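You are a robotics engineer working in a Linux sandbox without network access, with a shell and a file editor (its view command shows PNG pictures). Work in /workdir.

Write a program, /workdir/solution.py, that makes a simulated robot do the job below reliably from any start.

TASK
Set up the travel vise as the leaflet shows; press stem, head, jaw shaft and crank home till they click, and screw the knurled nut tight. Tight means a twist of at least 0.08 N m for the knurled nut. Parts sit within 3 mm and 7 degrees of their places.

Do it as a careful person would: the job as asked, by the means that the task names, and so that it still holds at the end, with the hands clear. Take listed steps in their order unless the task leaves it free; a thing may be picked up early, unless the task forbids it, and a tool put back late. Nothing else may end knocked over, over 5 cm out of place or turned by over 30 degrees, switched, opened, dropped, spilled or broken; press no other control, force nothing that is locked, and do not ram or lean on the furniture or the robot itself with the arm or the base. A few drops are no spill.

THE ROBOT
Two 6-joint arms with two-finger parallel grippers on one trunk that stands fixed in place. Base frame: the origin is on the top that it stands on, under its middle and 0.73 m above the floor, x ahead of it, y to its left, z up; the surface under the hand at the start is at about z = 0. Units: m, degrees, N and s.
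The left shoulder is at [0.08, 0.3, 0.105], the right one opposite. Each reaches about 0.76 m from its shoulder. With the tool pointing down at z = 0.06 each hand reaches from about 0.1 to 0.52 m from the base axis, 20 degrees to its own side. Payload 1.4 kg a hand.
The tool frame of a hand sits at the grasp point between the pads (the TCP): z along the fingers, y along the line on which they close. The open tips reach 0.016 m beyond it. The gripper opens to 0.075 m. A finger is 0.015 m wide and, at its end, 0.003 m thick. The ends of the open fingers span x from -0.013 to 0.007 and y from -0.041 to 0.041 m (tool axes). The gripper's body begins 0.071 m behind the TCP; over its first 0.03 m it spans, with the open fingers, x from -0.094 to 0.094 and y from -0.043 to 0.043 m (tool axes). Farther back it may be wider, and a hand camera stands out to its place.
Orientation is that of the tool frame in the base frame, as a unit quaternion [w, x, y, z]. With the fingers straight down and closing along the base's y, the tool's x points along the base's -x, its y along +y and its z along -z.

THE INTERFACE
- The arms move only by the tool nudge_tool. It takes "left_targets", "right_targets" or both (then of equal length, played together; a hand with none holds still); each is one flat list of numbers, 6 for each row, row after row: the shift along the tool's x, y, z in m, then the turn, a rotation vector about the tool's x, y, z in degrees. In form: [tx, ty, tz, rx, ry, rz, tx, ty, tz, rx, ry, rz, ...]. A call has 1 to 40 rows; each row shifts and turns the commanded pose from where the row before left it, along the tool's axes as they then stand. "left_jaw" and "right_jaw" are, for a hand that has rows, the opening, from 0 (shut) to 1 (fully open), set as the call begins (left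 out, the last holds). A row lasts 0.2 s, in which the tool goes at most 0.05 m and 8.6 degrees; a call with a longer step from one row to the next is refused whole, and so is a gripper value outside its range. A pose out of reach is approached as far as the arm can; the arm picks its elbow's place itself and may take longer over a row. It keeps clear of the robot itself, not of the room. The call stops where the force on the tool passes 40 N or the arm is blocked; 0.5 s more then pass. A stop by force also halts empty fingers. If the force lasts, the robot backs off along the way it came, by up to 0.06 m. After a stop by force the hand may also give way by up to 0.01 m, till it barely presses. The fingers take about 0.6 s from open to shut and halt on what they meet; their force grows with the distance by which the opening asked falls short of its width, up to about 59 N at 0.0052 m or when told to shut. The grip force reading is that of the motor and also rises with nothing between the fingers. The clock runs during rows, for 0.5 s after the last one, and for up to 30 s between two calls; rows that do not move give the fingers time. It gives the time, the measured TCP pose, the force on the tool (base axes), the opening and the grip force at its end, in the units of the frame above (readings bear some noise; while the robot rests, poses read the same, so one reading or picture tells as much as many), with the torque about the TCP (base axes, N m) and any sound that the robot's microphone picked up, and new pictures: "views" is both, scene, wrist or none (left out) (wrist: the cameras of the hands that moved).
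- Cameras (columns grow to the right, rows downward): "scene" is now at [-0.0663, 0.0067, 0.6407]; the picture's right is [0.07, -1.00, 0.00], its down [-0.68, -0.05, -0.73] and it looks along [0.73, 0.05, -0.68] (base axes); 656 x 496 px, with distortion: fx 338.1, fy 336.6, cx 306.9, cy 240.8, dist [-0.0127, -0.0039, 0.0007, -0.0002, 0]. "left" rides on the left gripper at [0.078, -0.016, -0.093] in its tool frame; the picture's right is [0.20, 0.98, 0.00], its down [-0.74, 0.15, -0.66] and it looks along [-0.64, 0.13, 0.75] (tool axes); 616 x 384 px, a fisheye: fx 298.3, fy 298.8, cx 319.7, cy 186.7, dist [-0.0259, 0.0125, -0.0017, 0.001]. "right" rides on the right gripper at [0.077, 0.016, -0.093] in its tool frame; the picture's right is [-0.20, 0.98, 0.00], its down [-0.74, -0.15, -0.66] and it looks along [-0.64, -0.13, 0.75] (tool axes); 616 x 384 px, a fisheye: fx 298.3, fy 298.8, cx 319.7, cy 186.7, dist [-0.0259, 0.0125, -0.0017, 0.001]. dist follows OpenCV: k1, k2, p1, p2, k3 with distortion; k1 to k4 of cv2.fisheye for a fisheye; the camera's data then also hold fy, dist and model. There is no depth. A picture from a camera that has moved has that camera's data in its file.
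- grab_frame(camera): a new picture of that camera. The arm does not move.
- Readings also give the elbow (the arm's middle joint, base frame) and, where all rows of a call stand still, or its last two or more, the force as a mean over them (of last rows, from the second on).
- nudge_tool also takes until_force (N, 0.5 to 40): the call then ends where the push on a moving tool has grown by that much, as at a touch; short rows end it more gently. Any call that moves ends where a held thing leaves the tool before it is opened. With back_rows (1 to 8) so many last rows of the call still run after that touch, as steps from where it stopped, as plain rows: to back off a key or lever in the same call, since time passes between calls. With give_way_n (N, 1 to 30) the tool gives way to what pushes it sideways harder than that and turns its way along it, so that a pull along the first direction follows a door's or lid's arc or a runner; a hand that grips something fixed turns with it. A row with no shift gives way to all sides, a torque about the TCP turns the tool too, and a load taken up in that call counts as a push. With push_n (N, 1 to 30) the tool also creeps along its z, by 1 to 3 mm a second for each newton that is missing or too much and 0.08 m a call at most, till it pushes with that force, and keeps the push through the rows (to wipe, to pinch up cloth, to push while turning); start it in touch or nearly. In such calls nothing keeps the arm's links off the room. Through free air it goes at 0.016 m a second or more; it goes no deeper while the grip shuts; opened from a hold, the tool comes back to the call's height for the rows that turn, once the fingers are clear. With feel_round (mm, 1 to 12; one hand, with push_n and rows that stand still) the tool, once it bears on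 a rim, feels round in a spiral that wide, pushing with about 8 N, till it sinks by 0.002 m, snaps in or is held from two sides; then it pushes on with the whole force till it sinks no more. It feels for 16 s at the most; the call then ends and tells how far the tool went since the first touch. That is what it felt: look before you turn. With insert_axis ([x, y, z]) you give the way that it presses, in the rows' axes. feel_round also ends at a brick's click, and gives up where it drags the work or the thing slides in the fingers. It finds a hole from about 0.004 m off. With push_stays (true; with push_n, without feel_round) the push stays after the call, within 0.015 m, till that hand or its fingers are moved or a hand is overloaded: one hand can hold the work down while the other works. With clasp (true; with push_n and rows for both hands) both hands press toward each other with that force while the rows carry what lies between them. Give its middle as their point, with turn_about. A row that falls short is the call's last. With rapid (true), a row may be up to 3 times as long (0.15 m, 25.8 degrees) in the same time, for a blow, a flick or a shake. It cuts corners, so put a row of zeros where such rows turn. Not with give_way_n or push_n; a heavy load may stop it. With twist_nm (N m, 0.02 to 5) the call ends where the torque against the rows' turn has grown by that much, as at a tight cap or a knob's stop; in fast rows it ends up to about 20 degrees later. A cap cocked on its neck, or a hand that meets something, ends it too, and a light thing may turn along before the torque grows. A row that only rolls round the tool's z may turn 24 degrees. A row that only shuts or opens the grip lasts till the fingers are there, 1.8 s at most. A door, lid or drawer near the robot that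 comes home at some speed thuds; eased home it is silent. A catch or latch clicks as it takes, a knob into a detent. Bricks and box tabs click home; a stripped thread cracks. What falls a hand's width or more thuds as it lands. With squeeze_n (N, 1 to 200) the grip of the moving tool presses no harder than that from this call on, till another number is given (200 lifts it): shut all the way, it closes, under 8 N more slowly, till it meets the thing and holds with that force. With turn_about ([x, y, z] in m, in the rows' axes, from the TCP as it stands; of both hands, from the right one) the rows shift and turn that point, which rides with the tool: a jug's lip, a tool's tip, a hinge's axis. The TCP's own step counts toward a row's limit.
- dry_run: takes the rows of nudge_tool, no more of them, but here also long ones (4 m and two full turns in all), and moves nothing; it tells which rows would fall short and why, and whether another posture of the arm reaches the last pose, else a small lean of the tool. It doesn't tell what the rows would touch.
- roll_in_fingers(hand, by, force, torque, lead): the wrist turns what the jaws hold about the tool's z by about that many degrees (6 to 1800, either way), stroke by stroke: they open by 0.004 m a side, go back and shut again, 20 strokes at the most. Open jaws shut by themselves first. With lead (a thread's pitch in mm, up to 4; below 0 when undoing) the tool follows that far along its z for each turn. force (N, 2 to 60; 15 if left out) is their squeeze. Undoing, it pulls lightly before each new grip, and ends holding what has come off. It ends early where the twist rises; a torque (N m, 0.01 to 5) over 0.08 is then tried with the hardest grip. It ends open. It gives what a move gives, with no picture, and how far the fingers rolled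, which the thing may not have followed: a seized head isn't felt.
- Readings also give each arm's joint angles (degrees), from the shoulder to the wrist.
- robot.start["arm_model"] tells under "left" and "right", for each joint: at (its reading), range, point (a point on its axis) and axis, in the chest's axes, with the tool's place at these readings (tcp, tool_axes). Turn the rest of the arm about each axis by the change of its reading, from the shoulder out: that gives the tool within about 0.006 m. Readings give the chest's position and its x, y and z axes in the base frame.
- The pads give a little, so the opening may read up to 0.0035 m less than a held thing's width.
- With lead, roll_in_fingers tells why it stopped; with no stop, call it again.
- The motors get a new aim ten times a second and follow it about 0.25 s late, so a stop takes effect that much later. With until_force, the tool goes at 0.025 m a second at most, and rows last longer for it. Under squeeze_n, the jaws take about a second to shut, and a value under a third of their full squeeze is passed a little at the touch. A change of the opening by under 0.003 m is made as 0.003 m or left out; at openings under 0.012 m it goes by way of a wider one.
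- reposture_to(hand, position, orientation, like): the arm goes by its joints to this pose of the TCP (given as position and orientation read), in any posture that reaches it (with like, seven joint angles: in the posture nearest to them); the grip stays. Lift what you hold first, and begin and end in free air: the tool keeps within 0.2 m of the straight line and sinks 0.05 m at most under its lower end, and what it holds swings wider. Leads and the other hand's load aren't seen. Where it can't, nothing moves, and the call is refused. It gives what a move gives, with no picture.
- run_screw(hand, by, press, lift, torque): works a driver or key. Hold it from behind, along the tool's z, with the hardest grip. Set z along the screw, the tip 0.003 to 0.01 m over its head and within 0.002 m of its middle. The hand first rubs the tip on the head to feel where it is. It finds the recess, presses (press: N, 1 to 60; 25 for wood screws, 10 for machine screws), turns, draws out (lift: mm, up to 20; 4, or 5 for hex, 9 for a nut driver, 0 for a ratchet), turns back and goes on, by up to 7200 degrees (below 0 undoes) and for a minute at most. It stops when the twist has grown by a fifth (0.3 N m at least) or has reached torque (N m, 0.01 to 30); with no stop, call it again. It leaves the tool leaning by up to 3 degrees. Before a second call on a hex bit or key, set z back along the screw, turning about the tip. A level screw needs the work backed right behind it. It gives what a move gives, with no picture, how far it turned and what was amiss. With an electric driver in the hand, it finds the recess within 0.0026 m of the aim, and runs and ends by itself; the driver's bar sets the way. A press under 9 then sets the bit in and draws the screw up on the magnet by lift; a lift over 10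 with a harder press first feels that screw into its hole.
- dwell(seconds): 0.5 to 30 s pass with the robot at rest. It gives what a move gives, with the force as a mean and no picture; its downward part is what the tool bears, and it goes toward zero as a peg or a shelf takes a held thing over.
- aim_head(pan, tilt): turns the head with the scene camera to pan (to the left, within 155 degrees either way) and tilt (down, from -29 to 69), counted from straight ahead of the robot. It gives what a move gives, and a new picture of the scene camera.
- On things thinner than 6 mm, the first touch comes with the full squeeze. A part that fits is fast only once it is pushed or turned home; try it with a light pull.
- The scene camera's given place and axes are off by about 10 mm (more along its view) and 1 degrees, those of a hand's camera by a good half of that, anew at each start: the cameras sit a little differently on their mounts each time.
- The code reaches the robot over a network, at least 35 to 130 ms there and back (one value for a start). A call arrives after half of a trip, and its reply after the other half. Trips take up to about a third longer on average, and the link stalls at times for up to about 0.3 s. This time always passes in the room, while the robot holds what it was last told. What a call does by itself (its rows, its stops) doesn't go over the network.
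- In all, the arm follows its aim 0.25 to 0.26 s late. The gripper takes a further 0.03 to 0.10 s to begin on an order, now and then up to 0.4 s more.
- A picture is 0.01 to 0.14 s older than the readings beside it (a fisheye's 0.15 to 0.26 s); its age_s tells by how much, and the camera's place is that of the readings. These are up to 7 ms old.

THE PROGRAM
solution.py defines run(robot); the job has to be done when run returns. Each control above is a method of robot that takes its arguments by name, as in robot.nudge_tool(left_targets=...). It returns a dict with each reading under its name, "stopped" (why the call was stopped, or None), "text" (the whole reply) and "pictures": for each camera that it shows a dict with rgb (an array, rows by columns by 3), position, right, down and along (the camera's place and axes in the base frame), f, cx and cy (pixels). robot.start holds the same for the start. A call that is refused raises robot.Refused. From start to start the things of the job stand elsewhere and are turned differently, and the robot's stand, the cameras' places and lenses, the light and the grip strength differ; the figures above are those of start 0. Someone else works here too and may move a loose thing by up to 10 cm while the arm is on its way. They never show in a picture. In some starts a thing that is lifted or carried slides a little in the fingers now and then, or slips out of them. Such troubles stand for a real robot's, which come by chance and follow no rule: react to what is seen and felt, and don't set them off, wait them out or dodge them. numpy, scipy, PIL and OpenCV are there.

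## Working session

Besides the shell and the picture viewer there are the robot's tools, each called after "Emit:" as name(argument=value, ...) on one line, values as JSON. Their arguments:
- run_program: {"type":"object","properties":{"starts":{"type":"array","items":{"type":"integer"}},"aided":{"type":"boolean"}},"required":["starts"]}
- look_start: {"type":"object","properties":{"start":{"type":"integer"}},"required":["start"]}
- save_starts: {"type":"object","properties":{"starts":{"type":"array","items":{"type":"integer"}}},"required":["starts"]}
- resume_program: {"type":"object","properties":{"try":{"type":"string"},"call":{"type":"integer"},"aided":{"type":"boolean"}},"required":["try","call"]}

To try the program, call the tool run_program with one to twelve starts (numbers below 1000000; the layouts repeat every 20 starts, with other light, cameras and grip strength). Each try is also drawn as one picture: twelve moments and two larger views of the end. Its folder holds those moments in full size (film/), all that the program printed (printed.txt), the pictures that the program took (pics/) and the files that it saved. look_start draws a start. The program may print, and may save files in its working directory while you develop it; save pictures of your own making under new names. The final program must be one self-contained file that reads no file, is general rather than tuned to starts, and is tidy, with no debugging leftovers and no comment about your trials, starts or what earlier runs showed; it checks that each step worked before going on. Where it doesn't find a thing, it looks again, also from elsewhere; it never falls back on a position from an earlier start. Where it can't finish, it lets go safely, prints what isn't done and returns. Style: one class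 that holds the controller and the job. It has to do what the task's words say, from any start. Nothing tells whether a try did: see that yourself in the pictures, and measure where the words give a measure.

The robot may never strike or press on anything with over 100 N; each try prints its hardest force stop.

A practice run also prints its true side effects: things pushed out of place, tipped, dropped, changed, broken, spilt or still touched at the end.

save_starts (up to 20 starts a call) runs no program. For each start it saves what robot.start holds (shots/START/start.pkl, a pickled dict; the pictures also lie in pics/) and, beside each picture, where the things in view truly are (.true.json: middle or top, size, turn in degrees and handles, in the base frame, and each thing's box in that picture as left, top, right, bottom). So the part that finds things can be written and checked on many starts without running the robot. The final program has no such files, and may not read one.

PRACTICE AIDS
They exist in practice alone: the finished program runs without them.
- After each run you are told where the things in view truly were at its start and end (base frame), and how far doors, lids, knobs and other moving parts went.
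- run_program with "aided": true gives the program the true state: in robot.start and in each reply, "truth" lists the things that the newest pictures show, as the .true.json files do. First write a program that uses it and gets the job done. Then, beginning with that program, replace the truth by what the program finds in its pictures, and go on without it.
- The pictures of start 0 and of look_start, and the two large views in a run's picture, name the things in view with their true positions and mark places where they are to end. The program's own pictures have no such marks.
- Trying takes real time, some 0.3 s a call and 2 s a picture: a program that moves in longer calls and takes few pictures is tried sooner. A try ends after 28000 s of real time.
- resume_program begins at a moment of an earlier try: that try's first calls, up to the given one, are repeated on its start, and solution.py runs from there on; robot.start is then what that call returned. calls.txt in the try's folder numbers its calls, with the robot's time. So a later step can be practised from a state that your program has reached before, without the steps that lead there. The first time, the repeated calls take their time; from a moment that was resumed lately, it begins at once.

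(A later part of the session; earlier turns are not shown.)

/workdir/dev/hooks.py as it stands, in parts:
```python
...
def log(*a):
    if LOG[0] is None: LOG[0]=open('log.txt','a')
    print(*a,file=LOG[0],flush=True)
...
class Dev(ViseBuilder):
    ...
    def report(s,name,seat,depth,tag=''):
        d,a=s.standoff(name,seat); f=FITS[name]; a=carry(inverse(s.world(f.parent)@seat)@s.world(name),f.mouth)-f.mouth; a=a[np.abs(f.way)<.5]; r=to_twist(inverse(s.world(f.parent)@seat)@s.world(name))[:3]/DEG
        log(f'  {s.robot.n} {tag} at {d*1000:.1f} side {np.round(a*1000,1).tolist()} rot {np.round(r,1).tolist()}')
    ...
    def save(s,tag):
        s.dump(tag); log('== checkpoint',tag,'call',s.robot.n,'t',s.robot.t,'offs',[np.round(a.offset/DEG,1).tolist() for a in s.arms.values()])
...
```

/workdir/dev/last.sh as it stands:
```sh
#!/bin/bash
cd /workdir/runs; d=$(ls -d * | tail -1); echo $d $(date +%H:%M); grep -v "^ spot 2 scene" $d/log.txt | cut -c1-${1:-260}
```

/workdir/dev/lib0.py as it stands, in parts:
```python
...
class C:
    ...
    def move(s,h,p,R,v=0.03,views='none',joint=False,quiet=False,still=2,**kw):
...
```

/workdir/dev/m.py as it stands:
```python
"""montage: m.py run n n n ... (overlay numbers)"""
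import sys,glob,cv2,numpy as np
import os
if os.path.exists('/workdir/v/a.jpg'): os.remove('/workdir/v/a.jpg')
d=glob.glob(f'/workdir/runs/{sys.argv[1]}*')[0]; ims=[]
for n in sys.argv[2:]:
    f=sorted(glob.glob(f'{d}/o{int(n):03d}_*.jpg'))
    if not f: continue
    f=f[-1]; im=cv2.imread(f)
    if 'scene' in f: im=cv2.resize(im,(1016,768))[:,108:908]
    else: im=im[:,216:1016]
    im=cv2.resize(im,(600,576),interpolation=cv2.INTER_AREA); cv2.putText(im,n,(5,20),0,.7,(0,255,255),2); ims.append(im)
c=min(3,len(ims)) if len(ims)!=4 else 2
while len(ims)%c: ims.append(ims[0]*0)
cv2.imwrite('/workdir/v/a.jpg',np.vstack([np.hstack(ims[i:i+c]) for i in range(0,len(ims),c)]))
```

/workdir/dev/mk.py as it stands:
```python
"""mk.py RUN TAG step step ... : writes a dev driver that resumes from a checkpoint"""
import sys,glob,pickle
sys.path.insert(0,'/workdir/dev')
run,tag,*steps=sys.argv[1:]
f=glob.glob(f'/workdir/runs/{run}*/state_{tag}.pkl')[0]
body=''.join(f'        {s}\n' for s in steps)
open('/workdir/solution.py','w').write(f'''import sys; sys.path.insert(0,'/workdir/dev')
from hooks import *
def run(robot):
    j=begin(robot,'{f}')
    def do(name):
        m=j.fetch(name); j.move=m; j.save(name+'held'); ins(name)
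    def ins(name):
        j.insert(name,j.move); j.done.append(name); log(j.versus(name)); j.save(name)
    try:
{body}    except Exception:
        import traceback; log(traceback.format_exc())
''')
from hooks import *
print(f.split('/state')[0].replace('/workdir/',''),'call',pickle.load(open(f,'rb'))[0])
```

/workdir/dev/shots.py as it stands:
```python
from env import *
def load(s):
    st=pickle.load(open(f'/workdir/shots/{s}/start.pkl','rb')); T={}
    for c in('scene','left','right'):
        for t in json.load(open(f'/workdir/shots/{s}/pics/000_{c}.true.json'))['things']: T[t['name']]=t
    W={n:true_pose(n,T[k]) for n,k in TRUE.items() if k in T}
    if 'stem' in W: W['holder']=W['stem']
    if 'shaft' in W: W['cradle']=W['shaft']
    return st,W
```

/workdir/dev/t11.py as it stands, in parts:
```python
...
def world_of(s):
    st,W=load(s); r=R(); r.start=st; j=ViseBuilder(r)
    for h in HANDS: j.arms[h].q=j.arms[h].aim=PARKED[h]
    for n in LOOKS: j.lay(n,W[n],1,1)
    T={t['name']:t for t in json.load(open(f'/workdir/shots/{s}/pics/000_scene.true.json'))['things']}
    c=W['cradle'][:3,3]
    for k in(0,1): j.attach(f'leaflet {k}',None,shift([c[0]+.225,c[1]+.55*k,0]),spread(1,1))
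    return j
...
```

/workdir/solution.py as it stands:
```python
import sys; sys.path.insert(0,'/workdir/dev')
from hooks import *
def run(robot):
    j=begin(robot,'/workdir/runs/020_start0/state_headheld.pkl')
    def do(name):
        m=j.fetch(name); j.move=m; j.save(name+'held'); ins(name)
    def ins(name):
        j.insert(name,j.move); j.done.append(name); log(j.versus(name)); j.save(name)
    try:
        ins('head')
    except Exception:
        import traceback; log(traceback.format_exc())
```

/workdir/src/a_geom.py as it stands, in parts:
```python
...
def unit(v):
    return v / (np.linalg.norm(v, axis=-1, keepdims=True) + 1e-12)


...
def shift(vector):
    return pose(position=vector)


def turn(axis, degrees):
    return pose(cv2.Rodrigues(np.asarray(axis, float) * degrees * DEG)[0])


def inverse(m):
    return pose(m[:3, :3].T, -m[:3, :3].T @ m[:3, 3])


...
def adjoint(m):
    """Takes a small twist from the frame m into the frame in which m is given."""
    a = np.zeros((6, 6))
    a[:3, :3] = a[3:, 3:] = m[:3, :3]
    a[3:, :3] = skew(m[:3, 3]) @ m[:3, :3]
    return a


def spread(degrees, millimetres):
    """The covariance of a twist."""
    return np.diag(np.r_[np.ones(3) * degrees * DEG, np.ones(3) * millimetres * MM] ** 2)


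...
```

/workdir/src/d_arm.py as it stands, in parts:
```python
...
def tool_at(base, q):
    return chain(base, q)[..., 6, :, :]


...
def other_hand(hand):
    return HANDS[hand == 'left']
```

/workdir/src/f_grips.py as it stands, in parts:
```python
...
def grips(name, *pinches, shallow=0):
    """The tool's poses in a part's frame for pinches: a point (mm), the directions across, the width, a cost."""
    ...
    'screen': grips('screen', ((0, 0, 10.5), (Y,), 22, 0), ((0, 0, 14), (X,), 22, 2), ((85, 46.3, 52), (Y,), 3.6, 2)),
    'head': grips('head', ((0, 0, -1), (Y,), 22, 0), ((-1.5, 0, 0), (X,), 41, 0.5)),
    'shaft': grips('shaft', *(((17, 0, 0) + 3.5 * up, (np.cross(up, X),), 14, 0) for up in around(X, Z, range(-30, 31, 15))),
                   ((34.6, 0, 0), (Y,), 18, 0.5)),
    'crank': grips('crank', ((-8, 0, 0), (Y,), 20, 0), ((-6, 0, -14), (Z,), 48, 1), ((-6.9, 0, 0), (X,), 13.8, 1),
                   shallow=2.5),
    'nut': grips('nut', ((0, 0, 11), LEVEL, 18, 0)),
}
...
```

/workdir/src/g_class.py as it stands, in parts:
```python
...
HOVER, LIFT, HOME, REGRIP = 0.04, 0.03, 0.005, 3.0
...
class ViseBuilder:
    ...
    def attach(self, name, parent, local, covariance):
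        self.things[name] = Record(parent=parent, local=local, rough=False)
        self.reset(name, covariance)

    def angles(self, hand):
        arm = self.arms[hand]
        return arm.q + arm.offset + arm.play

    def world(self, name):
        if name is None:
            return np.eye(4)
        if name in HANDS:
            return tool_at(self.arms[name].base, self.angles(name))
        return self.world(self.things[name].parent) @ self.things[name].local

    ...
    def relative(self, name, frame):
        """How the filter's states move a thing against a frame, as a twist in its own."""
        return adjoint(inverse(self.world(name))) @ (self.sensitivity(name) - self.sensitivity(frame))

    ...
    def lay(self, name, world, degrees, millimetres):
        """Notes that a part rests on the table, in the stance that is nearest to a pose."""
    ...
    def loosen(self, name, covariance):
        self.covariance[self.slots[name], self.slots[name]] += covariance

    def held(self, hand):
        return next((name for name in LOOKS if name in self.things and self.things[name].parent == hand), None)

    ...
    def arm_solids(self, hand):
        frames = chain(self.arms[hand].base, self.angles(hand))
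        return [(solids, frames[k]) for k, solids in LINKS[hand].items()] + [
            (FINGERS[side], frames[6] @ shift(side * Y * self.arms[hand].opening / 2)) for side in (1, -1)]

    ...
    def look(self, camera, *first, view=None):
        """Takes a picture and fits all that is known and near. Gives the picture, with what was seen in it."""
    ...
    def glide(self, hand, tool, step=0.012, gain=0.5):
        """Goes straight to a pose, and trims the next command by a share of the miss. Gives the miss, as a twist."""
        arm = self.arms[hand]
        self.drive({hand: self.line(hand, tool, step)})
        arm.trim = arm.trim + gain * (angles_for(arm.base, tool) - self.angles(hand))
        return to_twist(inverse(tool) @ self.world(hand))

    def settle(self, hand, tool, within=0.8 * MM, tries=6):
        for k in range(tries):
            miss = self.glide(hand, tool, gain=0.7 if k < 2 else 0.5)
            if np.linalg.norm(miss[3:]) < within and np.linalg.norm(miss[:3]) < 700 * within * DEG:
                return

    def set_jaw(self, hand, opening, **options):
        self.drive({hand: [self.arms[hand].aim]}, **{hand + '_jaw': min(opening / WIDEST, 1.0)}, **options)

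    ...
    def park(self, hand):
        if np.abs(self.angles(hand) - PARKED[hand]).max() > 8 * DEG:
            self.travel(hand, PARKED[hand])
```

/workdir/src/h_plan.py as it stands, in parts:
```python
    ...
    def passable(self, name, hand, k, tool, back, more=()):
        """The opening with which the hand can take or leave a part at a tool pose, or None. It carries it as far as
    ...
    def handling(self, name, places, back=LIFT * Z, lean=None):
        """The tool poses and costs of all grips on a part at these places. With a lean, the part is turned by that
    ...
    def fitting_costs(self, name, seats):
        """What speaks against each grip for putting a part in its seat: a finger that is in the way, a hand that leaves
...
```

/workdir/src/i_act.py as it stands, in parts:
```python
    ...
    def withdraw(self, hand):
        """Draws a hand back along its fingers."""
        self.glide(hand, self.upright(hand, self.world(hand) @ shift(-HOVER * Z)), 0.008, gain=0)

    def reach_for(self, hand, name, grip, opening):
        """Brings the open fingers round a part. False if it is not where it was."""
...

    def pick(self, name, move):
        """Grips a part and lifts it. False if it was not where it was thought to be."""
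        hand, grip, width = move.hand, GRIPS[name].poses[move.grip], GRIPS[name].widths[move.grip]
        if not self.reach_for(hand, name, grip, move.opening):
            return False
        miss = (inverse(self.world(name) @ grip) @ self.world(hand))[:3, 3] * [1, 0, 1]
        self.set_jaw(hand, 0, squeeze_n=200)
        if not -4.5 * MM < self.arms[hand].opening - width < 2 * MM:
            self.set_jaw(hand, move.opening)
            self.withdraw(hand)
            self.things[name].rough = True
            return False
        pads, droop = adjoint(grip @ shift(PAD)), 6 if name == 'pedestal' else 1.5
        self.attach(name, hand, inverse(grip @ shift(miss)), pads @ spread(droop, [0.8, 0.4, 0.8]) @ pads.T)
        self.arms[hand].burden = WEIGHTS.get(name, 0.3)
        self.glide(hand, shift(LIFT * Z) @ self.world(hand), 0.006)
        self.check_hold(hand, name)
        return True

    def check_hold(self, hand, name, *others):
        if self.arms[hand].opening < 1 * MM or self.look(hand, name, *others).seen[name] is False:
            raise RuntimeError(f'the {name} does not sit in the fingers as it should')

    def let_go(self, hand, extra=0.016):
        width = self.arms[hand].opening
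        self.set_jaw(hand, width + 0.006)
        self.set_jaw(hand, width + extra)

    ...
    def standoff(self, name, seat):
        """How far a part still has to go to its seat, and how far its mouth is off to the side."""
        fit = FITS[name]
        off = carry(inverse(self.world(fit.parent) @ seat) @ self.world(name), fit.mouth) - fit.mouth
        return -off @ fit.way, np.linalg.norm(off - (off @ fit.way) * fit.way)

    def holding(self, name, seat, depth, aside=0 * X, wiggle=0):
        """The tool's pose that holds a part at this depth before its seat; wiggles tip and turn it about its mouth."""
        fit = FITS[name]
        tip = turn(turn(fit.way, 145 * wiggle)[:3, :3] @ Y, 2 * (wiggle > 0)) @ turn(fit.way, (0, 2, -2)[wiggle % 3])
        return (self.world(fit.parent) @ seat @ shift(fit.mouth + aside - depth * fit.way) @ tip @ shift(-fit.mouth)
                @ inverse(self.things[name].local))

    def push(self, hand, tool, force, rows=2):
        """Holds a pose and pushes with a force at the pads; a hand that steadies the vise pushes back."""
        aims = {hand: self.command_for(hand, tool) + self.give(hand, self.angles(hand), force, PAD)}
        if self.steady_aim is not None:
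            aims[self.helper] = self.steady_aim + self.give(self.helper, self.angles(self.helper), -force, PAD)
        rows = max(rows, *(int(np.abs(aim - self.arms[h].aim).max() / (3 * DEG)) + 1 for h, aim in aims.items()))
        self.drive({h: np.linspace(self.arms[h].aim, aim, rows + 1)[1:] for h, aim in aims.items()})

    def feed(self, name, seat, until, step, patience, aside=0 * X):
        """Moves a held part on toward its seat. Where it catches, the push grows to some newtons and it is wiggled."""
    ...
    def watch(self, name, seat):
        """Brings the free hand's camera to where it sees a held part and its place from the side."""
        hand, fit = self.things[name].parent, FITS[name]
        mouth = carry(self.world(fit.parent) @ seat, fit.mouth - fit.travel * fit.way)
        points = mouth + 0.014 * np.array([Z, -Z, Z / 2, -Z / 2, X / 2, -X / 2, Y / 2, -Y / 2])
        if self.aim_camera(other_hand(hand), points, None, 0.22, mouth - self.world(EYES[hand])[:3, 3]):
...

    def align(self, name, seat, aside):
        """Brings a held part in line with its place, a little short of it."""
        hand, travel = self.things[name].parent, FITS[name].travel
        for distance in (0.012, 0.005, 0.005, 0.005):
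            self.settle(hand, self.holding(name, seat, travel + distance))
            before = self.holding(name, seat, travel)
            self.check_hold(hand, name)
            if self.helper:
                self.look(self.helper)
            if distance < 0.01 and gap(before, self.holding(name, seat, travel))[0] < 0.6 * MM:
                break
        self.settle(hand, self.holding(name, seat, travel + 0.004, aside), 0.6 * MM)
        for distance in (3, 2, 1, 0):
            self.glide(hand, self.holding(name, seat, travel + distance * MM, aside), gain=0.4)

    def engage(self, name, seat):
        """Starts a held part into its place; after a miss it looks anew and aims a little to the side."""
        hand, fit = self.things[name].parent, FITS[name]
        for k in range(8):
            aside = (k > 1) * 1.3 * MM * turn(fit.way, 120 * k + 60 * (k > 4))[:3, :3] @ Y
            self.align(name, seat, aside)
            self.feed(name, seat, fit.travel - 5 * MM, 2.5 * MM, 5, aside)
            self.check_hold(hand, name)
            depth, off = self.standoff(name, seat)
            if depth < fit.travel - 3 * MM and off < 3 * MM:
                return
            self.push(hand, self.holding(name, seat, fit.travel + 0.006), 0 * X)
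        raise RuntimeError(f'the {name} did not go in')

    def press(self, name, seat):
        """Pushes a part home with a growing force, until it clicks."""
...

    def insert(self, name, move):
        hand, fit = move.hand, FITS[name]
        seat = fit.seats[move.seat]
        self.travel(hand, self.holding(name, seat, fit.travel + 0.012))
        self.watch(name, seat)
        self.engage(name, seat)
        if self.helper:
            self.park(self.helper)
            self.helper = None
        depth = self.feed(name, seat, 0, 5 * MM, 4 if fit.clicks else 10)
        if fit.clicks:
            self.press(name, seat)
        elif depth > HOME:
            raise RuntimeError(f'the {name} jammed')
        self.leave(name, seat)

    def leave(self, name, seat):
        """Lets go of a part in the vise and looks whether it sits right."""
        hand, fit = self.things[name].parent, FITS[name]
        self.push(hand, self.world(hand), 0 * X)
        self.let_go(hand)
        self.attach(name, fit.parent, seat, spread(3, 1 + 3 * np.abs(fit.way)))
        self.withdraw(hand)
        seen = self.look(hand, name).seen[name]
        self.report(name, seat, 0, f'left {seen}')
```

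```bash
cd /workdir; cat > dev/t18.py <<'E'
from t11 import *
j=world_of(0)
j.lay('pedestal',j.site,1,1); j.done=['pedestal']
name=sys.argv[1]
for n in FITS:
    if n==name: break
    j.attach(n,FITS[n].parent,FITS[n].seats[0],spread(1,1)); j.done.append(n)
G=GRIPS[name]
for si,st in enumerate(LOOKS[name].stances):
  P=np.array([shift([.3,y,0])@turn(Z,yaw)@st.pose for yaw in range(0,360,30) for y in(.15,-.2)])
  for lean in (0,10,-10,30,-30) if si else (0,):
    H=j.handling(name,P,lean=lean); out=[]
    for k in range(len(G.poses)):
        p,h=np.unravel_index(np.argmin(H.costs[:,:,k]),(len(P),2)); T=H.tools[p,k]
        if np.isfinite(H.costs[p,h,k]): out.append(f"{k}{'xyz'[np.argmax(np.abs(G.poses[k][:3,1]))]}{np.degrees(np.arccos(-T[2,2])):.0f}:{H.costs[p,h,k]:.1f}{'' if j.passable(name,HANDS[h],k,T,LIFT*Z) else 'X'}")
    print(si,lean,' '.join(out))
seats=np.array(j.seats(name)); back=seats[0,:3,:3]@-FITS[name].way*.0223
c=(j.handling(name,seats,back).costs+j.fitting_costs(name,seats))[0].min(0); print([(int(k),float(round(c[k],1))) for k in np.nonzero(np.isfinite(c))[0]])
E
cd dev; python t18.py head | cut -c1-420; python t18.py crank | cut -c1-420
```

```text
0 0 79x20:0.0 80x10:0.0 81x0:0.0 82x10:0.0 83x20:0.3 84x30:1.0 133x20:0.0 134x10:0.0 135x0:0.0 136x10:0.0 137x20:0.3X 138x30:1.0X
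1 0 97x20:0.0 98x10:0.0 99x0:0.0 100x10:0.0 101x20:0.3 102x30:1.0 115x20:0.0 116x10:0.0 117x0:0.0 118x10:0.0 119x20:0.3X 120x30:1.0X
1 10 94x40:1.3 95x30:0.5 96x20:0.0 97x10:0.0 98x0:0.0 99x10:0.0 100x20:0.2 101x30:0.9 112x40:1.5X 113x30:0.6 114x20:0.0 115x10:0.0 116x0:0.0 117x10:0.0 118x20:0.3X 119x30:1.0X
1 -10 96x40:1.5 97x30:0.6 98x20:0.0 99x10:0.0 100x0:0.0 101x10:0.0 102x20:0.3 103x30:1.0 114x40:1.3X 115x30:0.5 116x20:0.0 117x10:0.0 118x0:0.0 119x10:0.0 120x20:0.2X 121x30:0.9X
1 30 92x40:1.0 93x30:0.2 94x20:0.0 95x10:0.0 96x0:0.0 97x10:0.0 98x20:0.0 99x30:0.6 100x40:1.4 110x40:1.5X 111x30:0.6 112x20:0.0 113x10:0.0 114x0:0.0 115x10:0.0 116x20:0.3X 117x30:1.0X
1 -30 98x40:1.5 99x30:0.6 100x20:0.0 101x10:0.0 102x0:0.0 103x10:0.0 104x20:0.3 105x30:1.0 116x40:1.0X 117x30:0.2 118x20:0.0 119x10:0.0 120x0:0.0 121x10:0.0 122x20:0.0X 123x30:0.6X 124x40:1.4
2 0 14y40:0.9 15y30:0.1 16y20:0.0 17y10:0.0 18y0:0.0 19y10:0.0 20y20:0.0 21y30:0.5 22y40:1.2 50y40:0.9 51y30:0.1 52y20:0.0 53y10:0.0 54y0:0.0 55y10:0.0 56y20:0.0 57y30:0.5 58y40:1.2 86x40:0.8 87x30:0.1 88x20:0.0 89x10:0.0 90x0:0.0 91x10:0.0 92x20:0.0 93x30:0.5 94x40:1.2 122x40:0.8X 123x30:0.1 124x20:0.0 125x10:0.0 126x0:0.0 127x10:0.0X 128x20:0.0X 129x30:0.5X 130x40:1.2
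2 10 13y40:0.8 14y30:0.1 15y20:0.0 16y10:0.0 17y0:0.0 18y10:0.0 19y20:0.0 20y30:0.4 21y40:1.2 49y40:0.8 50y30:0.1 51y20:0.0 52y10:0.0 53y0:0.0 54y10:0.0 55y20:0.0 56y30:0.4 57y40:1.2 85x40:0.8 86x30:0.0 87x20:0.0 88x10:0.0 89x0:0.0 90x10:0.0 91x20:0.0 92x30:0.4 93x40:1.1 121x40:0.8X 122x30:0.0 123x20:0.0 124x10:0.0 125x0:0.0 126x10:0.0X 127x20:0.0X 128x30:0.4X 129x40:1.1
2 -10 15y40:0.8 16y30:0.1 17y20:0.0 18y10:0.0 19y0:0.0 20y10:0.0 21y20:0.0 22y30:0.4 23y40:1.2 51y40:0.8 52y30:0.1 53y20:0.0 54y10:0.0 55y0:0.0 56y10:0.0 57y20:0.0 58y30:0.4 59y40:1.2 87x40:0.8 88x30:0.0 89x20:0.0 90x10:0.0 91x0:0.0 92x10:0.0 93x20:0.0 94x30:0.4 95x40:1.1 123x40:0.8X 124x30:0.0 125x20:0.0 126x10:0.0 127x0:0.0 128x10:0.0X 129x20:0.0X 130x30:0.4X 131x40:1.1
2 30 11y40:0.8 12y30:0.1 13y20:0.0 14y10:0.0 15y0:0.0 16y10:0.0 17y20:0.0 18y30:0.4 19y40:1.2 47y40:0.8 48y30:0.1 49y20:0.0 50y10:0.0 51y0:0.0 52y10:0.0 53y20:0.0 54y30:0.4 55y40:1.2 83x40:0.8 84x30:0.0 85x20:0.0 86x10:0.0 87x0:0.0 88x10:0.0 89x20:0.0 90x30:0.4 91x40:1.1 119x40:0.8 120x30:0.0 121x20:0.0 122x10:0.0 123x0:0.0 124x10:0.0X 125x20:0.0X 126x30:0.4X 127x40:1.1
2 -30 17y40:0.8 18y30:0.1 19y20:0.0 20y10:0.0 21y0:0.0 22y10:0.0 23y20:0.0 24y30:0.4 25y40:1.2 53y40:0.8 54y30:0.1 55y20:0.0 56y10:0.0 57y0:0.0 58y10:0.0 59y20:0.0 60y30:0.4 61y40:1.2 89x40:0.8 90x30:0.0 91x20:0.0 92x10:0.0 93x0:0.0 94x10:0.0 95x20:0.0 96x30:0.4 97x40:1.1 125x40:0.8 126x30:0.0 127x20:0.0 128x10:0.0 129x0:0.0 130x10:0.0X 131x20:0.0X 132x30:0.4X 133x40:1.1
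[(9, 0.8), (10, 0.1), (11, 0.0), (12, 0.0), (13, 0.0), (14, 0.0), (15, 0.0), (16, 0.0), (17, 0.4), (46, 0.7), (47, 0.0), (48, 0.0), (49, 0.0), (50, 0.0), (51, 0.0), (52, 0.0), (53, 0.2), (54, 0.8), (90, 1.0), (91, 0.5), (92, 0.3), (93, 0.2), (94, 0.1), (95, 0.2), (96, 0.3), (97, 0.6), (120, 0.5), (121, 0.2), (122, 0.2), (123, 0.2), (124, 0.3), (125, 0.4), (126, 0.7)]
0 0 150x37:1.2 151x27:0.4 152x17:0.0 153x7:0.0 154x3:0.0 155x13:0.0 156x23:0.5 157x33:1.3 200x33:0.8 201x23:0.1 202x13:0.0 203x3:0.0 204x7:0.0 205x17:0.1X 206x27:0.8X
1 0 167x33:0.8 168x23:0.1 169x13:0.0 170x3:0.0 171x7:0.0 172x17:0.1 173x27:0.8 183x37:1.2 184x27:0.4 185x17:0.0 186x7:0.0 187x3:0.0 188x13:0.0 189x23:0.5X 190x33:1.3
1 10 133z12:0.0 134z7:0.0 135z12:0.0 136z21:0.5 137z31:1.2X 165x43:1.6 166x33:0.6 167x23:0.0 168x13:0.0 169x3:0.0 170x7:0.0 171x17:0.0 172x27:0.6 173x37:1.4 182x37:1.2 183x27:0.4 184x17:0.0 185x7:0.0 186x3:0.0 187x13:0.0 188x23:0.5X 189x33:1.3
1 -10 81z12:0.0 82z7:0.0 83z12:0.0X 84z21:0.5X 85z31:1.2X 168x33:0.8 169x23:0.1 170x13:0.0 171x3:0.0 172x7:0.0 173x17:0.1 184x37:0.9 185x27:0.2 186x17:0.0 187x7:0.0 188x3:0.0 189x13:0.0 190x23:0.3X 191x33:1.0
1 30 78z7:0.0 128z41:1.2 129z31:0.4 130z21:0.0 131z12:0.0 132z7:0.0 133z12:0.0 134z21:0.3 135z31:1.0X 163x43:1.0 164x33:0.3 165x23:0.0 166x13:0.0 167x3:0.0 168x7:0.0 169x17:0.0 170x27:0.2 171x37:0.9 180x37:1.2 181x27:0.4 182x17:0.0 183x7:0.0 184x3:0.0 185x13:0.0 186x23:0.5X 187x33:1.3
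1 -30 80z41:1.2 81z31:0.4 82z21:0.0 83z12:0.0 84z7:0.0 85z12:0.0 86z21:0.3X 87z31:1.0 138z7:0.0 170x33:0.8 171x23:0.1 172x13:0.0 173x3:0.0 185x47:1.5X 186x37:0.6 187x27:0.0 188x17:0.0 189x7:0.0 190x3:0.0 191x13:0.0X 192x23:0.0X 193x33:0.6 194x43:1.5
2 0 8y10:0.0 9y0:0.0 10y10:0.0 11y20:0.4 12y30:1.1 62y10:0.0 63y0:0.0 64y10:0.0 65y20:0.4 66y30:1.1
2 10 4y40:1.5 5y30:0.6 6y20:0.0 7y10:0.0 8y0:0.0 9y10:0.0 10y20:0.3 11y30:1.0 58y40:1.3 59y30:0.5 60y20:0.0 61y10:0.0 62y0:0.0 63y10:0.0 64y20:0.2 65y30:0.8 72z10:0.0 73z20:0.4 74z30:1.1 106z10:0.0 107z0:0.0 108z10:0.0 109z20:0.4X 110z30:1.1X 142z10:0.0 143z0:0.0
2 -10 6y40:1.3 7y30:0.5 8y20:0.0 9y10:0.0 10y0:0.0 11y10:0.0 12y20:0.2 13y30:0.8 60y40:1.5 61y30:0.6 62y20:0.0 63y10:0.0 64y0:0.0 65y10:0.0 66y20:0.3 67y30:1.0 72z10:0.0 73z0:0.0 74z10:0.0 75z20:0.4 76z30:1.1 108z10:0.0 109z0:0.0 110z10:0.0 111z20:0.4X 112z30:1.1X
2 30 2y40:1.4 3y30:0.5 4y20:0.0 5y10:0.0 6y0:0.0 7y10:0.0 8y20:0.2 9y30:0.9 56y40:0.8 57y30:0.1 58y20:0.0 59y10:0.0 60y0:0.0 61y10:0.0 62y20:0.0 63y30:0.4 64y40:1.2X 72z30:1.0 101z40:1.5X 102z30:0.6 103z20:0.0 104z10:0.0 105z0:0.0 106z10:0.0 107z20:0.3 108z30:1.0X 137z40:1.5 138z30:0.6 139z20:0.0 140z10:0.0 141z0:0.0 142z10:0.0 143z20:0.3X
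2 -30 8y40:0.8 9y30:0.1 10y20:0.0 11y10:0.0 12y0:0.0 13y10:0.0 14y20:0.0 15y30:0.4 16y40:1.2 62y40:1.4 63y30:0.5 64y20:0.0 65y10:0.0 66y0:0.0 67y10:0.0 68y20:0.2 69y30:0.9 72z30:0.6X 73z20:0.0 74z10:0.0 75z0:0.0 76z10:0.0 77z20:0.3 78z30:1.0 107z40:1.5 108z30:0.6 109z20:0.0 110z10:0.0 111z0:0.0 112z10:0.0 113z20:0.3X 114z30:1.0X 143z40:1.5
[(9, 1.6), (10, 0.1), (11, 0.0), (12, 0.7), (110, 3.9), (111, 4.8)]
```

```bash
cd /workdir; python - <<'E'
p='src/f_grips.py'; s=open(p).read()
old=s[s.index("    'crank': grips("):s.index("    'nut': grips(")]
new="""    'crank': grips('crank', ((-8, 0, 0), (Y,), 20, 0), ((-6.9, 0, 0), (X,), 13.8, 1),
                   *(((-6.5, 1.3 * k, -13.9), (unit(Z - 0.125 * k * Y),), 47.8, 1) for k in (1, -1)), shallow=2.5),
"""
s=s.replace(old,new)
s=s.replace("((-1.5, 0, 0), (X,), 41, 0.5)),","((-1.5, 0, 0), (X,), 41, 0.5), shallow=1.5),")
open(p,'w').write(s)
E
cd dev; (python t11.py 0 1 2 3 4 5 6 7 8 9 > /tmp/a.txt &  python t11.py 10 11 12 13 14 15 16 17 18 19 > /tmp/b.txt; wait); cat /tmp/a.txt /tmp/b.txt
```

```text
0: | pedL0.8 steL0.0 sleL0.0 resL1.3 scrR0.0 heaR>10.8 heaL>7.3 heaL0.0 shaR0.1 craL>10.7 craL0.1 nutR0.3
1: resL>3.0 | pedR0.0 steL0.0 sleL0.0 resL0.0 scrR2.1 heaL>7.3 heaL0.0 shaR0.2 craR>9.3 craL0.1 nutR>3.3 nutR0.3
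2: scrR>3.0 | pedR0.0 steL0.0 sleL0.0 resL0.0 scrR0.0 heaL>7.3 heaL0.0 shaR0.2 craR>9.2 craL0.1 nutL0.5
3: resL>3.0 | pedL0.0 steL0.0 sleR0.0 resL0.0 scrR2.2 heaR>10.8 heaL>7.3 heaL0.0 shaR0.1 craL>9.2 craL0.2 nutR0.3
4: resL>3.0 | pedL0.0 steL0.0 sleL0.0 resL0.0 scrR0.0 heaR>7.3 heaR0.0 shaR0.1 craL>13.2 craL>9.2 craL0.2 nutR0.3
5: resL>3.0 nutR>3.3 | pedR0.4 steL0.0 sleL0.0 resL0.0 scrR0.3 heaL>7.3 heaL0.0 shaR0.1 craL>9.9 craL0.1 nutR0.3
6: scrL>5.0 | pedR0.4 steL0.0 sleL0.0 resR0.0 scrL0.0 heaL>10.8 heaL>7.3 heaR0.0 shaR0.1 craR>9.3 craL0.2 nutR0.3
7: scrL>3.0 nutR>3.3 | pedL0.1 steL0.0 sleL0.0 resL0.0 scrL0.0 heaL>7.3 heaL0.0 shaR0.1 craL>13.2 craR>9.2 craL0.1 nutR0.3
8: nutL>3.3 | pedR0.1 steL0.0 sleR0.0 resR0.0 scrR2.1 heaR>7.3 heaR0.0 shaR0.1 crank!!(3s) nutR0.3
9: resL>6.4 | pedL0.0 steL0.0 sleL0.0 resL0.2 scrR0.3 heaL>7.3 heaL0.0 shaR0.1 craL>9.2 craL0.1 nutR0.3
10: resL>3.0 | pedL0.0 steL0.0 sleL0.0 resL0.0 scrR0.0 heaR>7.3 heaR0.0 shaR0.1 craL>9.2 craL0.1 nutL0.5
11: resL>3.0 | pedR0.3 steL0.0 sleR0.0 resL0.0 scrR2.1 heaL>7.3 heaL0.0 shaR0.1 craR>9.4 craL0.1 nutR0.3
12: heaL>4.7 | pedR0.3 steL0.0 sleL0.0 resR0.0 scrR2.1 heaR>7.3 heaR0.0 shaR0.1 craR>9.8 craL0.1 nut!!(1s)
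13: | pedR0.0 steL0.0 sleL0.0 resR0.0 scrR0.0 heaL>7.3 heaL0.0 shaR0.2 craR>9.3 craL0.3 nutR0.3
14: resL>3.0 nutL>3.3 | pedL0.0 steL0.0 sleL0.0 resL0.0 scrR0.0 heaR>7.3 heaR0.0 shaR0.1 craL>9.2 craL0.1 nutR0.3
15: | pedR0.0 steL0.0 sleL0.0 resR2.2 scrR0.0 head!!(1s) shaR0.1 craL>9.2 craL0.1 nutR0.3
16: resL>3.0 craL>9.8 | pedR0.0 steL0.0 sleL0.0 resL0.0 scrR2.1 heaL>7.3 heaL0.0 shaR0.2 craL0.1 nutR0.3
17: resR>3.0 craL>9.2 nutL>3.3 | pedL0.0 steL0.0 sleR0.0 resL0.0 scrR2.3 heaR>7.3 heaR0.0 shaR0.1 craL0.1 nutR0.3
18: | pedR0.0 steR0.0 sleL0.0 resR0.3 scrR0.0 heaL>7.3 heaR0.0 shaR0.9 craR>9.2 craL0.2 nutR0.3
19: resR>3.0 | pedL0.0 steL0.0 sleL0.0 resL0.0 scrR2.1 head!!(1s) shaR0.1 craL>10.7 craL0.1 nutR0.3
```

```bash
cd /workdir; python - <<'E'
p='src/g_class.py'; s=open(p).read()
s=s.replace('''    def angles(self, hand):''','''    def hand_over(self, name, parent):
        """From now on a thing moves with another parent."""
        mapping, thing = np.eye(len(self.covariance)), self.things[name]
        mapping[self.slots[name]] = self.relative(name, parent)
        self.covariance = mapping @ self.covariance @ mapping.T
        thing.local, thing.parent = inverse(self.world(parent)) @ self.world(name), parent

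    def angles(self, hand):''')
open(p,'w').write(s)
p='src/i_act.py'; s=open(p).read()
old=s[s.index("    def align("):s.index("    def engage(")]
new='''    def brace(self, name, seat):
        """Grips the vise with the free hand, to push back against a part that goes in from the side."""
        hand, part, fit = BRACING[name].hand, BRACING[name].part, FITS[name]
        grips, step = GRIPS[part], self.handling(part, self.world(part)[None], 0 * X)
        way, tools = self.world(fit.parent)[:3, :3] @ fit.way, step.tools[0]
        costs = step.costs[0, HANDS.index(hand)] + grips.costs + 3 * np.abs(tools[:, 2, 1]) + tools[:, :3, 2] @ way
        costs[np.abs(tools[:, :3, 1] @ way) > 0.5] = np.inf
        for margin, k in itertools.product((0.018, 0.008), np.argsort(costs)[:min(np.isfinite(costs).sum(), 30)]):
            holder = [(solids, shift(depth * way) @ place, margin) for solids, place in self.arm_solids(other_hand(hand))
                      for depth in (0, self.standoff(name, seat)[0])]
            opening = self.passable(part, hand, k, tools[k], 0 * X, holder)
            if opening:
                break
        else:
            raise RuntimeError(f'no hold on the {part} was found')
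        self.helper = hand
        if not (self.reach_for(hand, part, grips.poses[k], opening) and self.shut(hand, grips.widths[k])):
            raise RuntimeError(f'the {part} could not be held')
        self.steady_aim = self.arms[hand].aim
        self.hand_over('pedestal', hand)
        pads = adjoint(inverse(self.things['pedestal'].local) @ shift(PAD))
        self.loosen('pedestal', pads @ spread(0.4, [0.3, 0.8, 0.3]) @ pads.T)

    def dismiss(self):
        """The helping hand lets go of the vise, if it holds it, and goes away."""
        hand, self.helper, self.steady_aim = self.helper, None, None
        if hand and self.held(hand):
            place = self.world('pedestal')
            self.let_go(hand)
            self.lay('pedestal', place, 2, 2)
            self.withdraw(hand)
            self.look(hand)
        if hand:
            self.park(hand)

    def align(self, name, seat):
        """Brings a held part in line with its place, a little short of it."""
        hand, travel = self.things[name].parent, FITS[name].travel
        for distance in (0.012, 0.005, 0.005, 0.005):
            self.settle(hand, self.holding(name, seat, travel + distance))
            before = self.holding(name, seat, travel)
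            self.check_hold(hand, name)
            if self.helper:
                self.look(self.helper)
            if distance < 0.01 and gap(before, self.holding(name, seat, travel))[0] < 0.6 * MM:
                break

    def approach(self, name, seat, aside):
        hand, travel = self.things[name].parent, FITS[name].travel
        self.align(name, seat)
        self.settle(hand, self.holding(name, seat, travel + 0.004, aside), 0.6 * MM)
        for distance in (3, 2, 1, 0):
            self.glide(hand, self.holding(name, seat, travel + distance * MM, aside), gain=0.4)

'''
s=s.replace(old,new)
s=s.replace("            self.align(name, seat, aside)\n","            self.approach(name, seat, aside)\n")
old=s[s.index("    def insert("):]
new='''    def insert(self, name, move):
        hand, fit = move.hand, FITS[name]
        seat = fit.seats[move.seat]
        self.travel(hand, self.holding(name, seat, fit.travel + 0.012))
        self.watch(name, seat)
        if name in BRACING:
            self.align(name, seat)
            self.brace(name, seat)
        self.engage(name, seat)
        if name not in BRACING:
            self.dismiss()
        depth = self.feed(name, seat, 0, 5 * MM, 4 if fit.clicks else 10)
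        if fit.clicks:
            self.press(name, seat)
        elif depth > HOME:
            raise RuntimeError(f'the {name} jammed')
        self.leave(name)

    def leave(self, name):
        """Lets go of a part in the vise and looks whether it sits right."""
        hand, fit = self.things[name].parent, FITS[name]
        self.push(hand, self.world(hand), 0 * X)
        self.let_go(hand)
        self.attach(name, fit.parent, fit.seats[0], spread(3, 1 + 3 * np.abs(fit.way)))
        self.withdraw(hand)
        self.dismiss()
        seen = self.look(hand, name).seen[name]
        self.report(name, fit.seats[0], 0, f'left {seen}')
'''
s=s.replace(old,new)
s=s.replace('''        self.set_jaw(hand, 0, squeeze_n=200)
        if not -4.5 * MM < self.arms[hand].opening - width < 2 * MM:
            self.set_jaw(hand, move.opening)
            self.withdraw(hand)
            self.things[name].rough = True''','''        if not self.shut(hand, width):
            self.things[name].rough = True''')
s=s.replace('''    def pick(self''','''    def shut(self, hand, width, force=200):
        """Grips something of a width; if the fingers find something else, they open again and withdraw."""
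        opening = self.arms[hand].opening
        self.set_jaw(hand, 0, squeeze_n=force)
        if -4.5 * MM < self.arms[hand].opening - width < 2 * MM:
            return True
        self.set_jaw(hand, opening)
        self.withdraw(hand)
        return False

    def pick(self''')
open(p,'w').write(s)
E
python dev/mk.py 022 head "j.things['head'].local=FITS['head'].seats[0]" "do('shaft')"
```

```text
runs/022_start0 call 539
```

Emit:
resume_program(try="runs/022_start0", call=539, aided=true)

```text
start 0: the program ran to its end; ended at 720 s after 97 calls; force stops 0; side effects: tv head is still touched; tv shaft is still touched; picture: runs/023_start0/film.png
truly, at the start (base frame, m): vise pedestal middle [0.458, -0.019, 0.016], turned -177.0 degrees; brass sleeve middle [0.467, 0.079, 0.018], turned -114.0 degrees; bobbin rest middle [0.292, 0.137, 0.023], turned 70.0 degrees; sight screen middle [0.45, -0.23, 0.033], turned 129.0 degrees; square stem middle [0.485, 0.17, 0.06], turned -90.0 degrees; vise head middle [0.345, -0.186, 0.011], turned -93.0 degrees; jaw shaft middle [0.305, -0.03, 0.024], turned 90.0 degrees; rotary crank middle [0.421, 0.211, 0.008], turned 131.0 degrees; knurled nut middle [0.373, -0.12, 0.007], turned -169.0 degrees; sun gear middle [0.39, 0.315, 0.021], turned -80.0 degrees; crank knob middle [0.318, 0.312, 0.01], turned -90.0 degrees; planet gear middle [0.475, 0.325, 0.006], turned -67.0 degrees; planet gear middle [0.405, 0.39, 0.006], turned -44.0 degrees; crank arm middle [0.314, 0.397, 0.009], turned -102.0 degrees; planet gear middle [0.485, 0.405, 0.006], turned -90.0 degrees; pin cap middle [0.303, 0.49, 0.006], turned -90.0 degrees
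truly, at the end (base frame, m): vise pedestal middle [0.179, -0.073, 0.016], turned -88.0 degrees; brass sleeve middle [0.178, -0.038, 0.05], turned -178.0 degrees; bobbin rest middle [0.18, -0.101, 0.089], turned -88.0 degrees; sight screen middle [0.198, -0.093, 0.113], turned -88.0 degrees; square stem middle [0.177, -0.038, 0.066], turned -178.0 degrees; vise head middle [0.177, -0.037, 0.129], turned 92.0 degrees; jaw shaft middle [0.178, -0.07, 0.134], turned -20.0 degrees; rotary crank middle [0.421, 0.211, 0.008], turned 131.0 degrees; knurled nut middle [0.373, -0.12, 0.007], turned -169.0 degrees; sun gear middle [0.39, 0.315, 0.021], turned -80.0 degrees
```

```bash
cd /workdir; dev/last.sh 330
```

```text
023_start0 00:20
 look 541 r   
 spot 541 right shaft True shaf 67 d5.7,2.3 at [295.9, -26.6, 23.9] yaw -89.6 err [-9.1, 3.4, -0.1] tyaw 90.0 tilt 90 0.2s
PLAN shaft right grip 29 seat 0 cost 0.2 open 38 q [42.0, 9.0, 118.0, 33.0, 68.0, -44.0] -> [57.0, -20.0, 117.0, 57.0, 73.0, -31.0] [171.0, -55.0, 135.0] 0.0s
 look 545 r shaf 59 d2.5,0.3; pede 75 d1.3,0.2; scre 63 d1.5,0.5; head 70 d0.8,1.3; slee 80  
 look 548 r shaf 61 d0.5,0.1; pede 74; scre 72; head 89; slee 83  
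 jaw 553 right 0 -> 13.0 59.6
 look 555 r shaf 65 d1.3,0.7; pede 80 d1.7,0.3; scre 80; head 85; slee 83  
== checkpoint shaftheld call 555 t 641.4 offs [[-0.3, 0.9, -0.5, 2.4, -2.5, -2.4], [0.1, 0.6, -0.7, 2.0, 0.4, -1.5]]
 look 563 r shaf 71; pede 84 d1.5,0.2; scre 63; rest 65; slee 67  
 look 564 l scre 61 d2.1,0.3; rest 77; shaf 73 d0.6,0.5; head 66 d0.7,0.2; slee 78  
 look 571 r shaf 70; pede 84; scre 63; rest 71  
 look 572 l scre 63; rest 77; shaf 66; head 63; slee 77  
 look 575 l head 72 d2.4,0.5; scre 68; rest 63; stem 63  
 look 578 l head 72 d1.2,0.3; scre 67; rest 64 d0.7,0.2; stem 58  
 jaw 583 left 0 -> 21.6 58.9
 look 586 r shaf 71; pede 81 d0.9,0.3; scre 61; rest 65; slee 69  
 look 587 l scre 61 d0.7,0.1; rest 74 d0.6,0.2; stem 72; head 65  
 look 594 r shaf 71; pede 81 d2.8,0.4; scre 62 d0.5,0.1; rest 71; slee 67  
 look 595 l scre 60; rest 74; stem 63; head 64  
 look 598 r shaf 72; pede 83 d2.0,0.4; scre 64; rest 69; slee 57  
 look 599 l scre 59; rest 72; stem 64; head 68  
  614 feed 49.0 48.6 47.6/1N 47.5/1N 42.2/2N at 42.2 side [-0.8, 1.2] rot [0.2, 0.3, 0.3]
 look 615 r shaf 72; pede 86 d1.0,0.2; scre 61 d0.6,0.1; rest 73; slee 63  
  626 feed 39.6 34.7 30.3 26.2 22.9 19.2 14.3 10.4 6.0 3.0 -0.5 at -0.5 side [0.1, 0.9] rot [0.6, -0.2, -0.1]
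   # 636 nudge_tool stopped in row 3 (right hand): the arm was blocked; the commanded pose is now the measured one stopped in row 3 (right hand): the arm was blocked; the commanded pose is now the measured one
  636 press -2.5/6N -3.4/8N -3.9/10N -4.7/12N -5.1/14N -6.0/16N -6.6/18N -7.1/20N -7.9/22N at 2.3 side [0.3, 1.2] rot [2.9, 0.6, -0.3]
Traceback (most recent call last):
  File "solution.py", line 11, in run
    do('shaft')
    ~~^^^^^^^^^
  File "solution.py", line 6, in do
    m=j.fetch(name); j.move=m; j.save(name+'held'); ins(name)
                                                    ~~~^^^^^^
  File "solution.py", line 8, in ins
    j.insert(name,j.move); j.done.append(name); log(j.versus(name)); j.save(name)
    ~~~~~~~~^^^^^^^^^^^^^
  File "/tmp/src_3718094073.py", line 1761, in insert
    self.press(name, seat)
    ~~~~~~~~~~^^^^^^^^^^^^
  File "/workdir/dev/hooks.py", line 68, in press
    def press(s,*a): return s.traced(super().press,*a)
                            ~~~~~~~~^^^^^^^^^^^^^^^^^^
  File "/workdir/dev/hooks.py", line 64, in traced
    try: return f(name,seat,*a)
                ~^^^^^^^^^^^^^^
  File "/tmp/src_3718094073.py", line 1740, in press
    self.push(hand, self.holding(name, seat, depth - 2 * MM, wiggle=max(k - 4, 0)), force * way, 3)
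    ~~~~~~~~~^^^^^^^^^^^^^^^^^^^^^^^^^^^^^^^^^^^^^^^^^^^^^^^^^^^^^^^^^^^^^^^^^^^^^^^^^^^^^^^^^^^^^^
  File "/workdir/dev/hooks.py", line 60, in push
    super().push(hand,tool,force,*a)
    ~~~~~~~~~~~~^^^^^^^^^^^^^^^^^^^^
  File "/tmp/src_3718094073.py", line 1642, in push
    self.drive({h: np.linspace(self.arms[h].aim, aim, rows + 1)[1:] for h, aim in aims.items()})
    ~~~~~~~~~~^^^^^^^^^^^^^^^^^^^^^^^^^^^^^^^^^^^^^^^^^^^^^^^^^^^^^^^^^^^^^^^^^^^^^^^^^^^^^^^^^^
  File "/tmp/src_3718094073.py", line 1094, in drive
    raise RuntimeError(self.now['stopped'] or 'a pose was out of reach')
RuntimeError: stopped in row 3 (right hand): the arm was blocked; the commanded pose is now the measured one
```

```bash
cd /workdir; tail -4 runs/023_start0/calls.txt | cut -c1-300; python dev/m.py 023 563 564 578 598 599 615; ls runs/023_start0/film
```

```text
633 716.2 s nudge_tool
634 717.4 s nudge_tool
635 718.6 s nudge_tool
636 720.3 s nudge_tool
00_534s.png
01_562s.png
02_562s.png
03_595s.png
04_595s.png
05_632s.png
06_632s.png
07_666s.png
08_666s.png
09_702s.png
10_702s.png
11_720s.png
```

View /workdir/v/a.jpg

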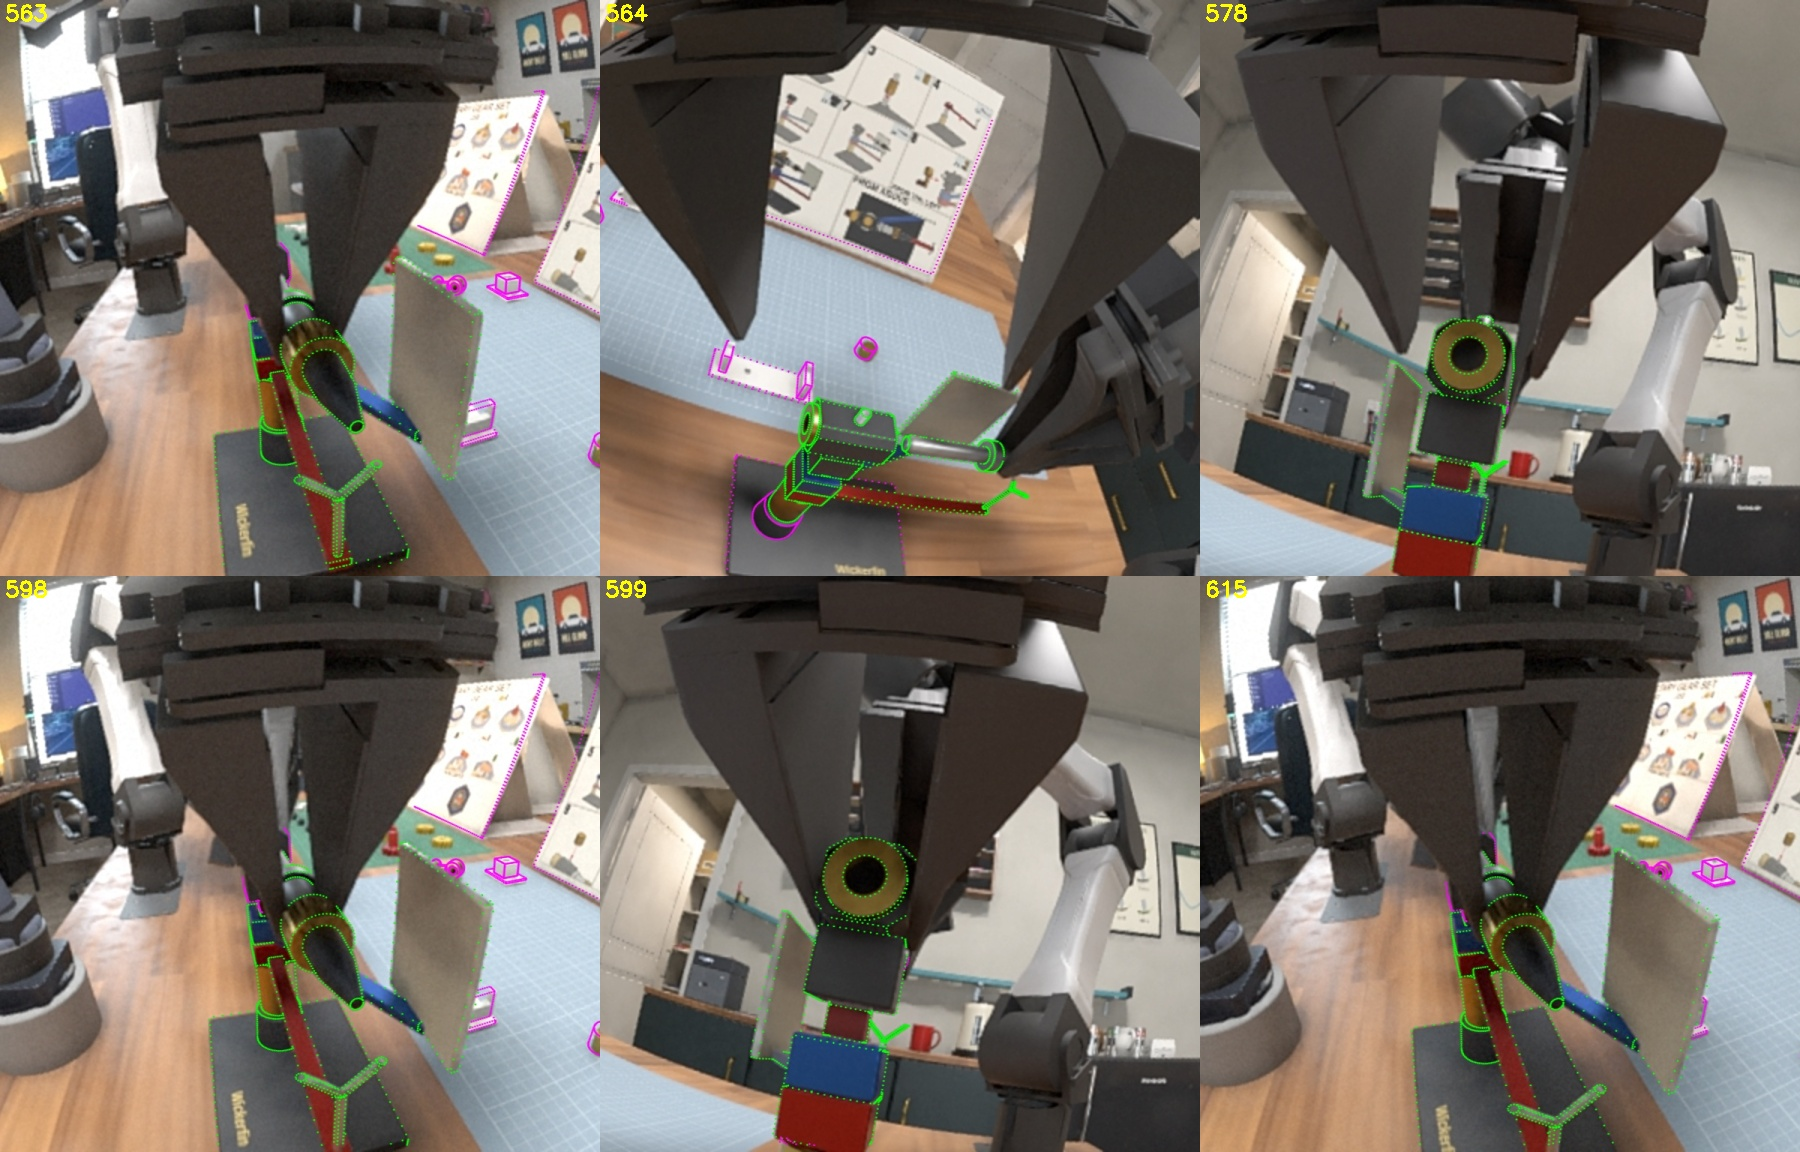

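```bash
cd /workdir; cat > /tmp/x.py <<'E'
def exp(j):
    name='shaft'; seat=FITS[name].seats[0]; hand='right'
    j.feed(name,seat,0,5*MM,4); j.look('right'); j.look('left'); j.report(name,seat,0); j.save('shaftin')
    H=j.world('head')[:3,:3]; way=H@-X; depth=j.standoff(name,seat)[0]
    for force in range(2,32,2):
        j.push(hand,j.holding(name,seat,min(depth,0)-2*MM),force*way,3)
        a=j.arms[hand]
        log(force,f'{j.standoff(name,seat)[0]*1000:.1f}','R',H.T@j.now['right_force'],'L',H.T@j.now['left_force'],'dq',np.round((a.aim-a.q)/DEG,1),'L',np.round((j.arms['left'].aim-j.arms['left'].q)/DEG,1),f"{gap(tool_at(a.base,a.aim),tool_at(a.base,a.q))[0]*1000:.0f}mm",j.world('left')[:3,3]*1000)
        if name in j.clicked: break
E
python dev/mk.py 023 p615 "exec(open('/tmp/x.py').read(),globals()); exp(j)"
```

```text
runs/023_start0 call 615
```

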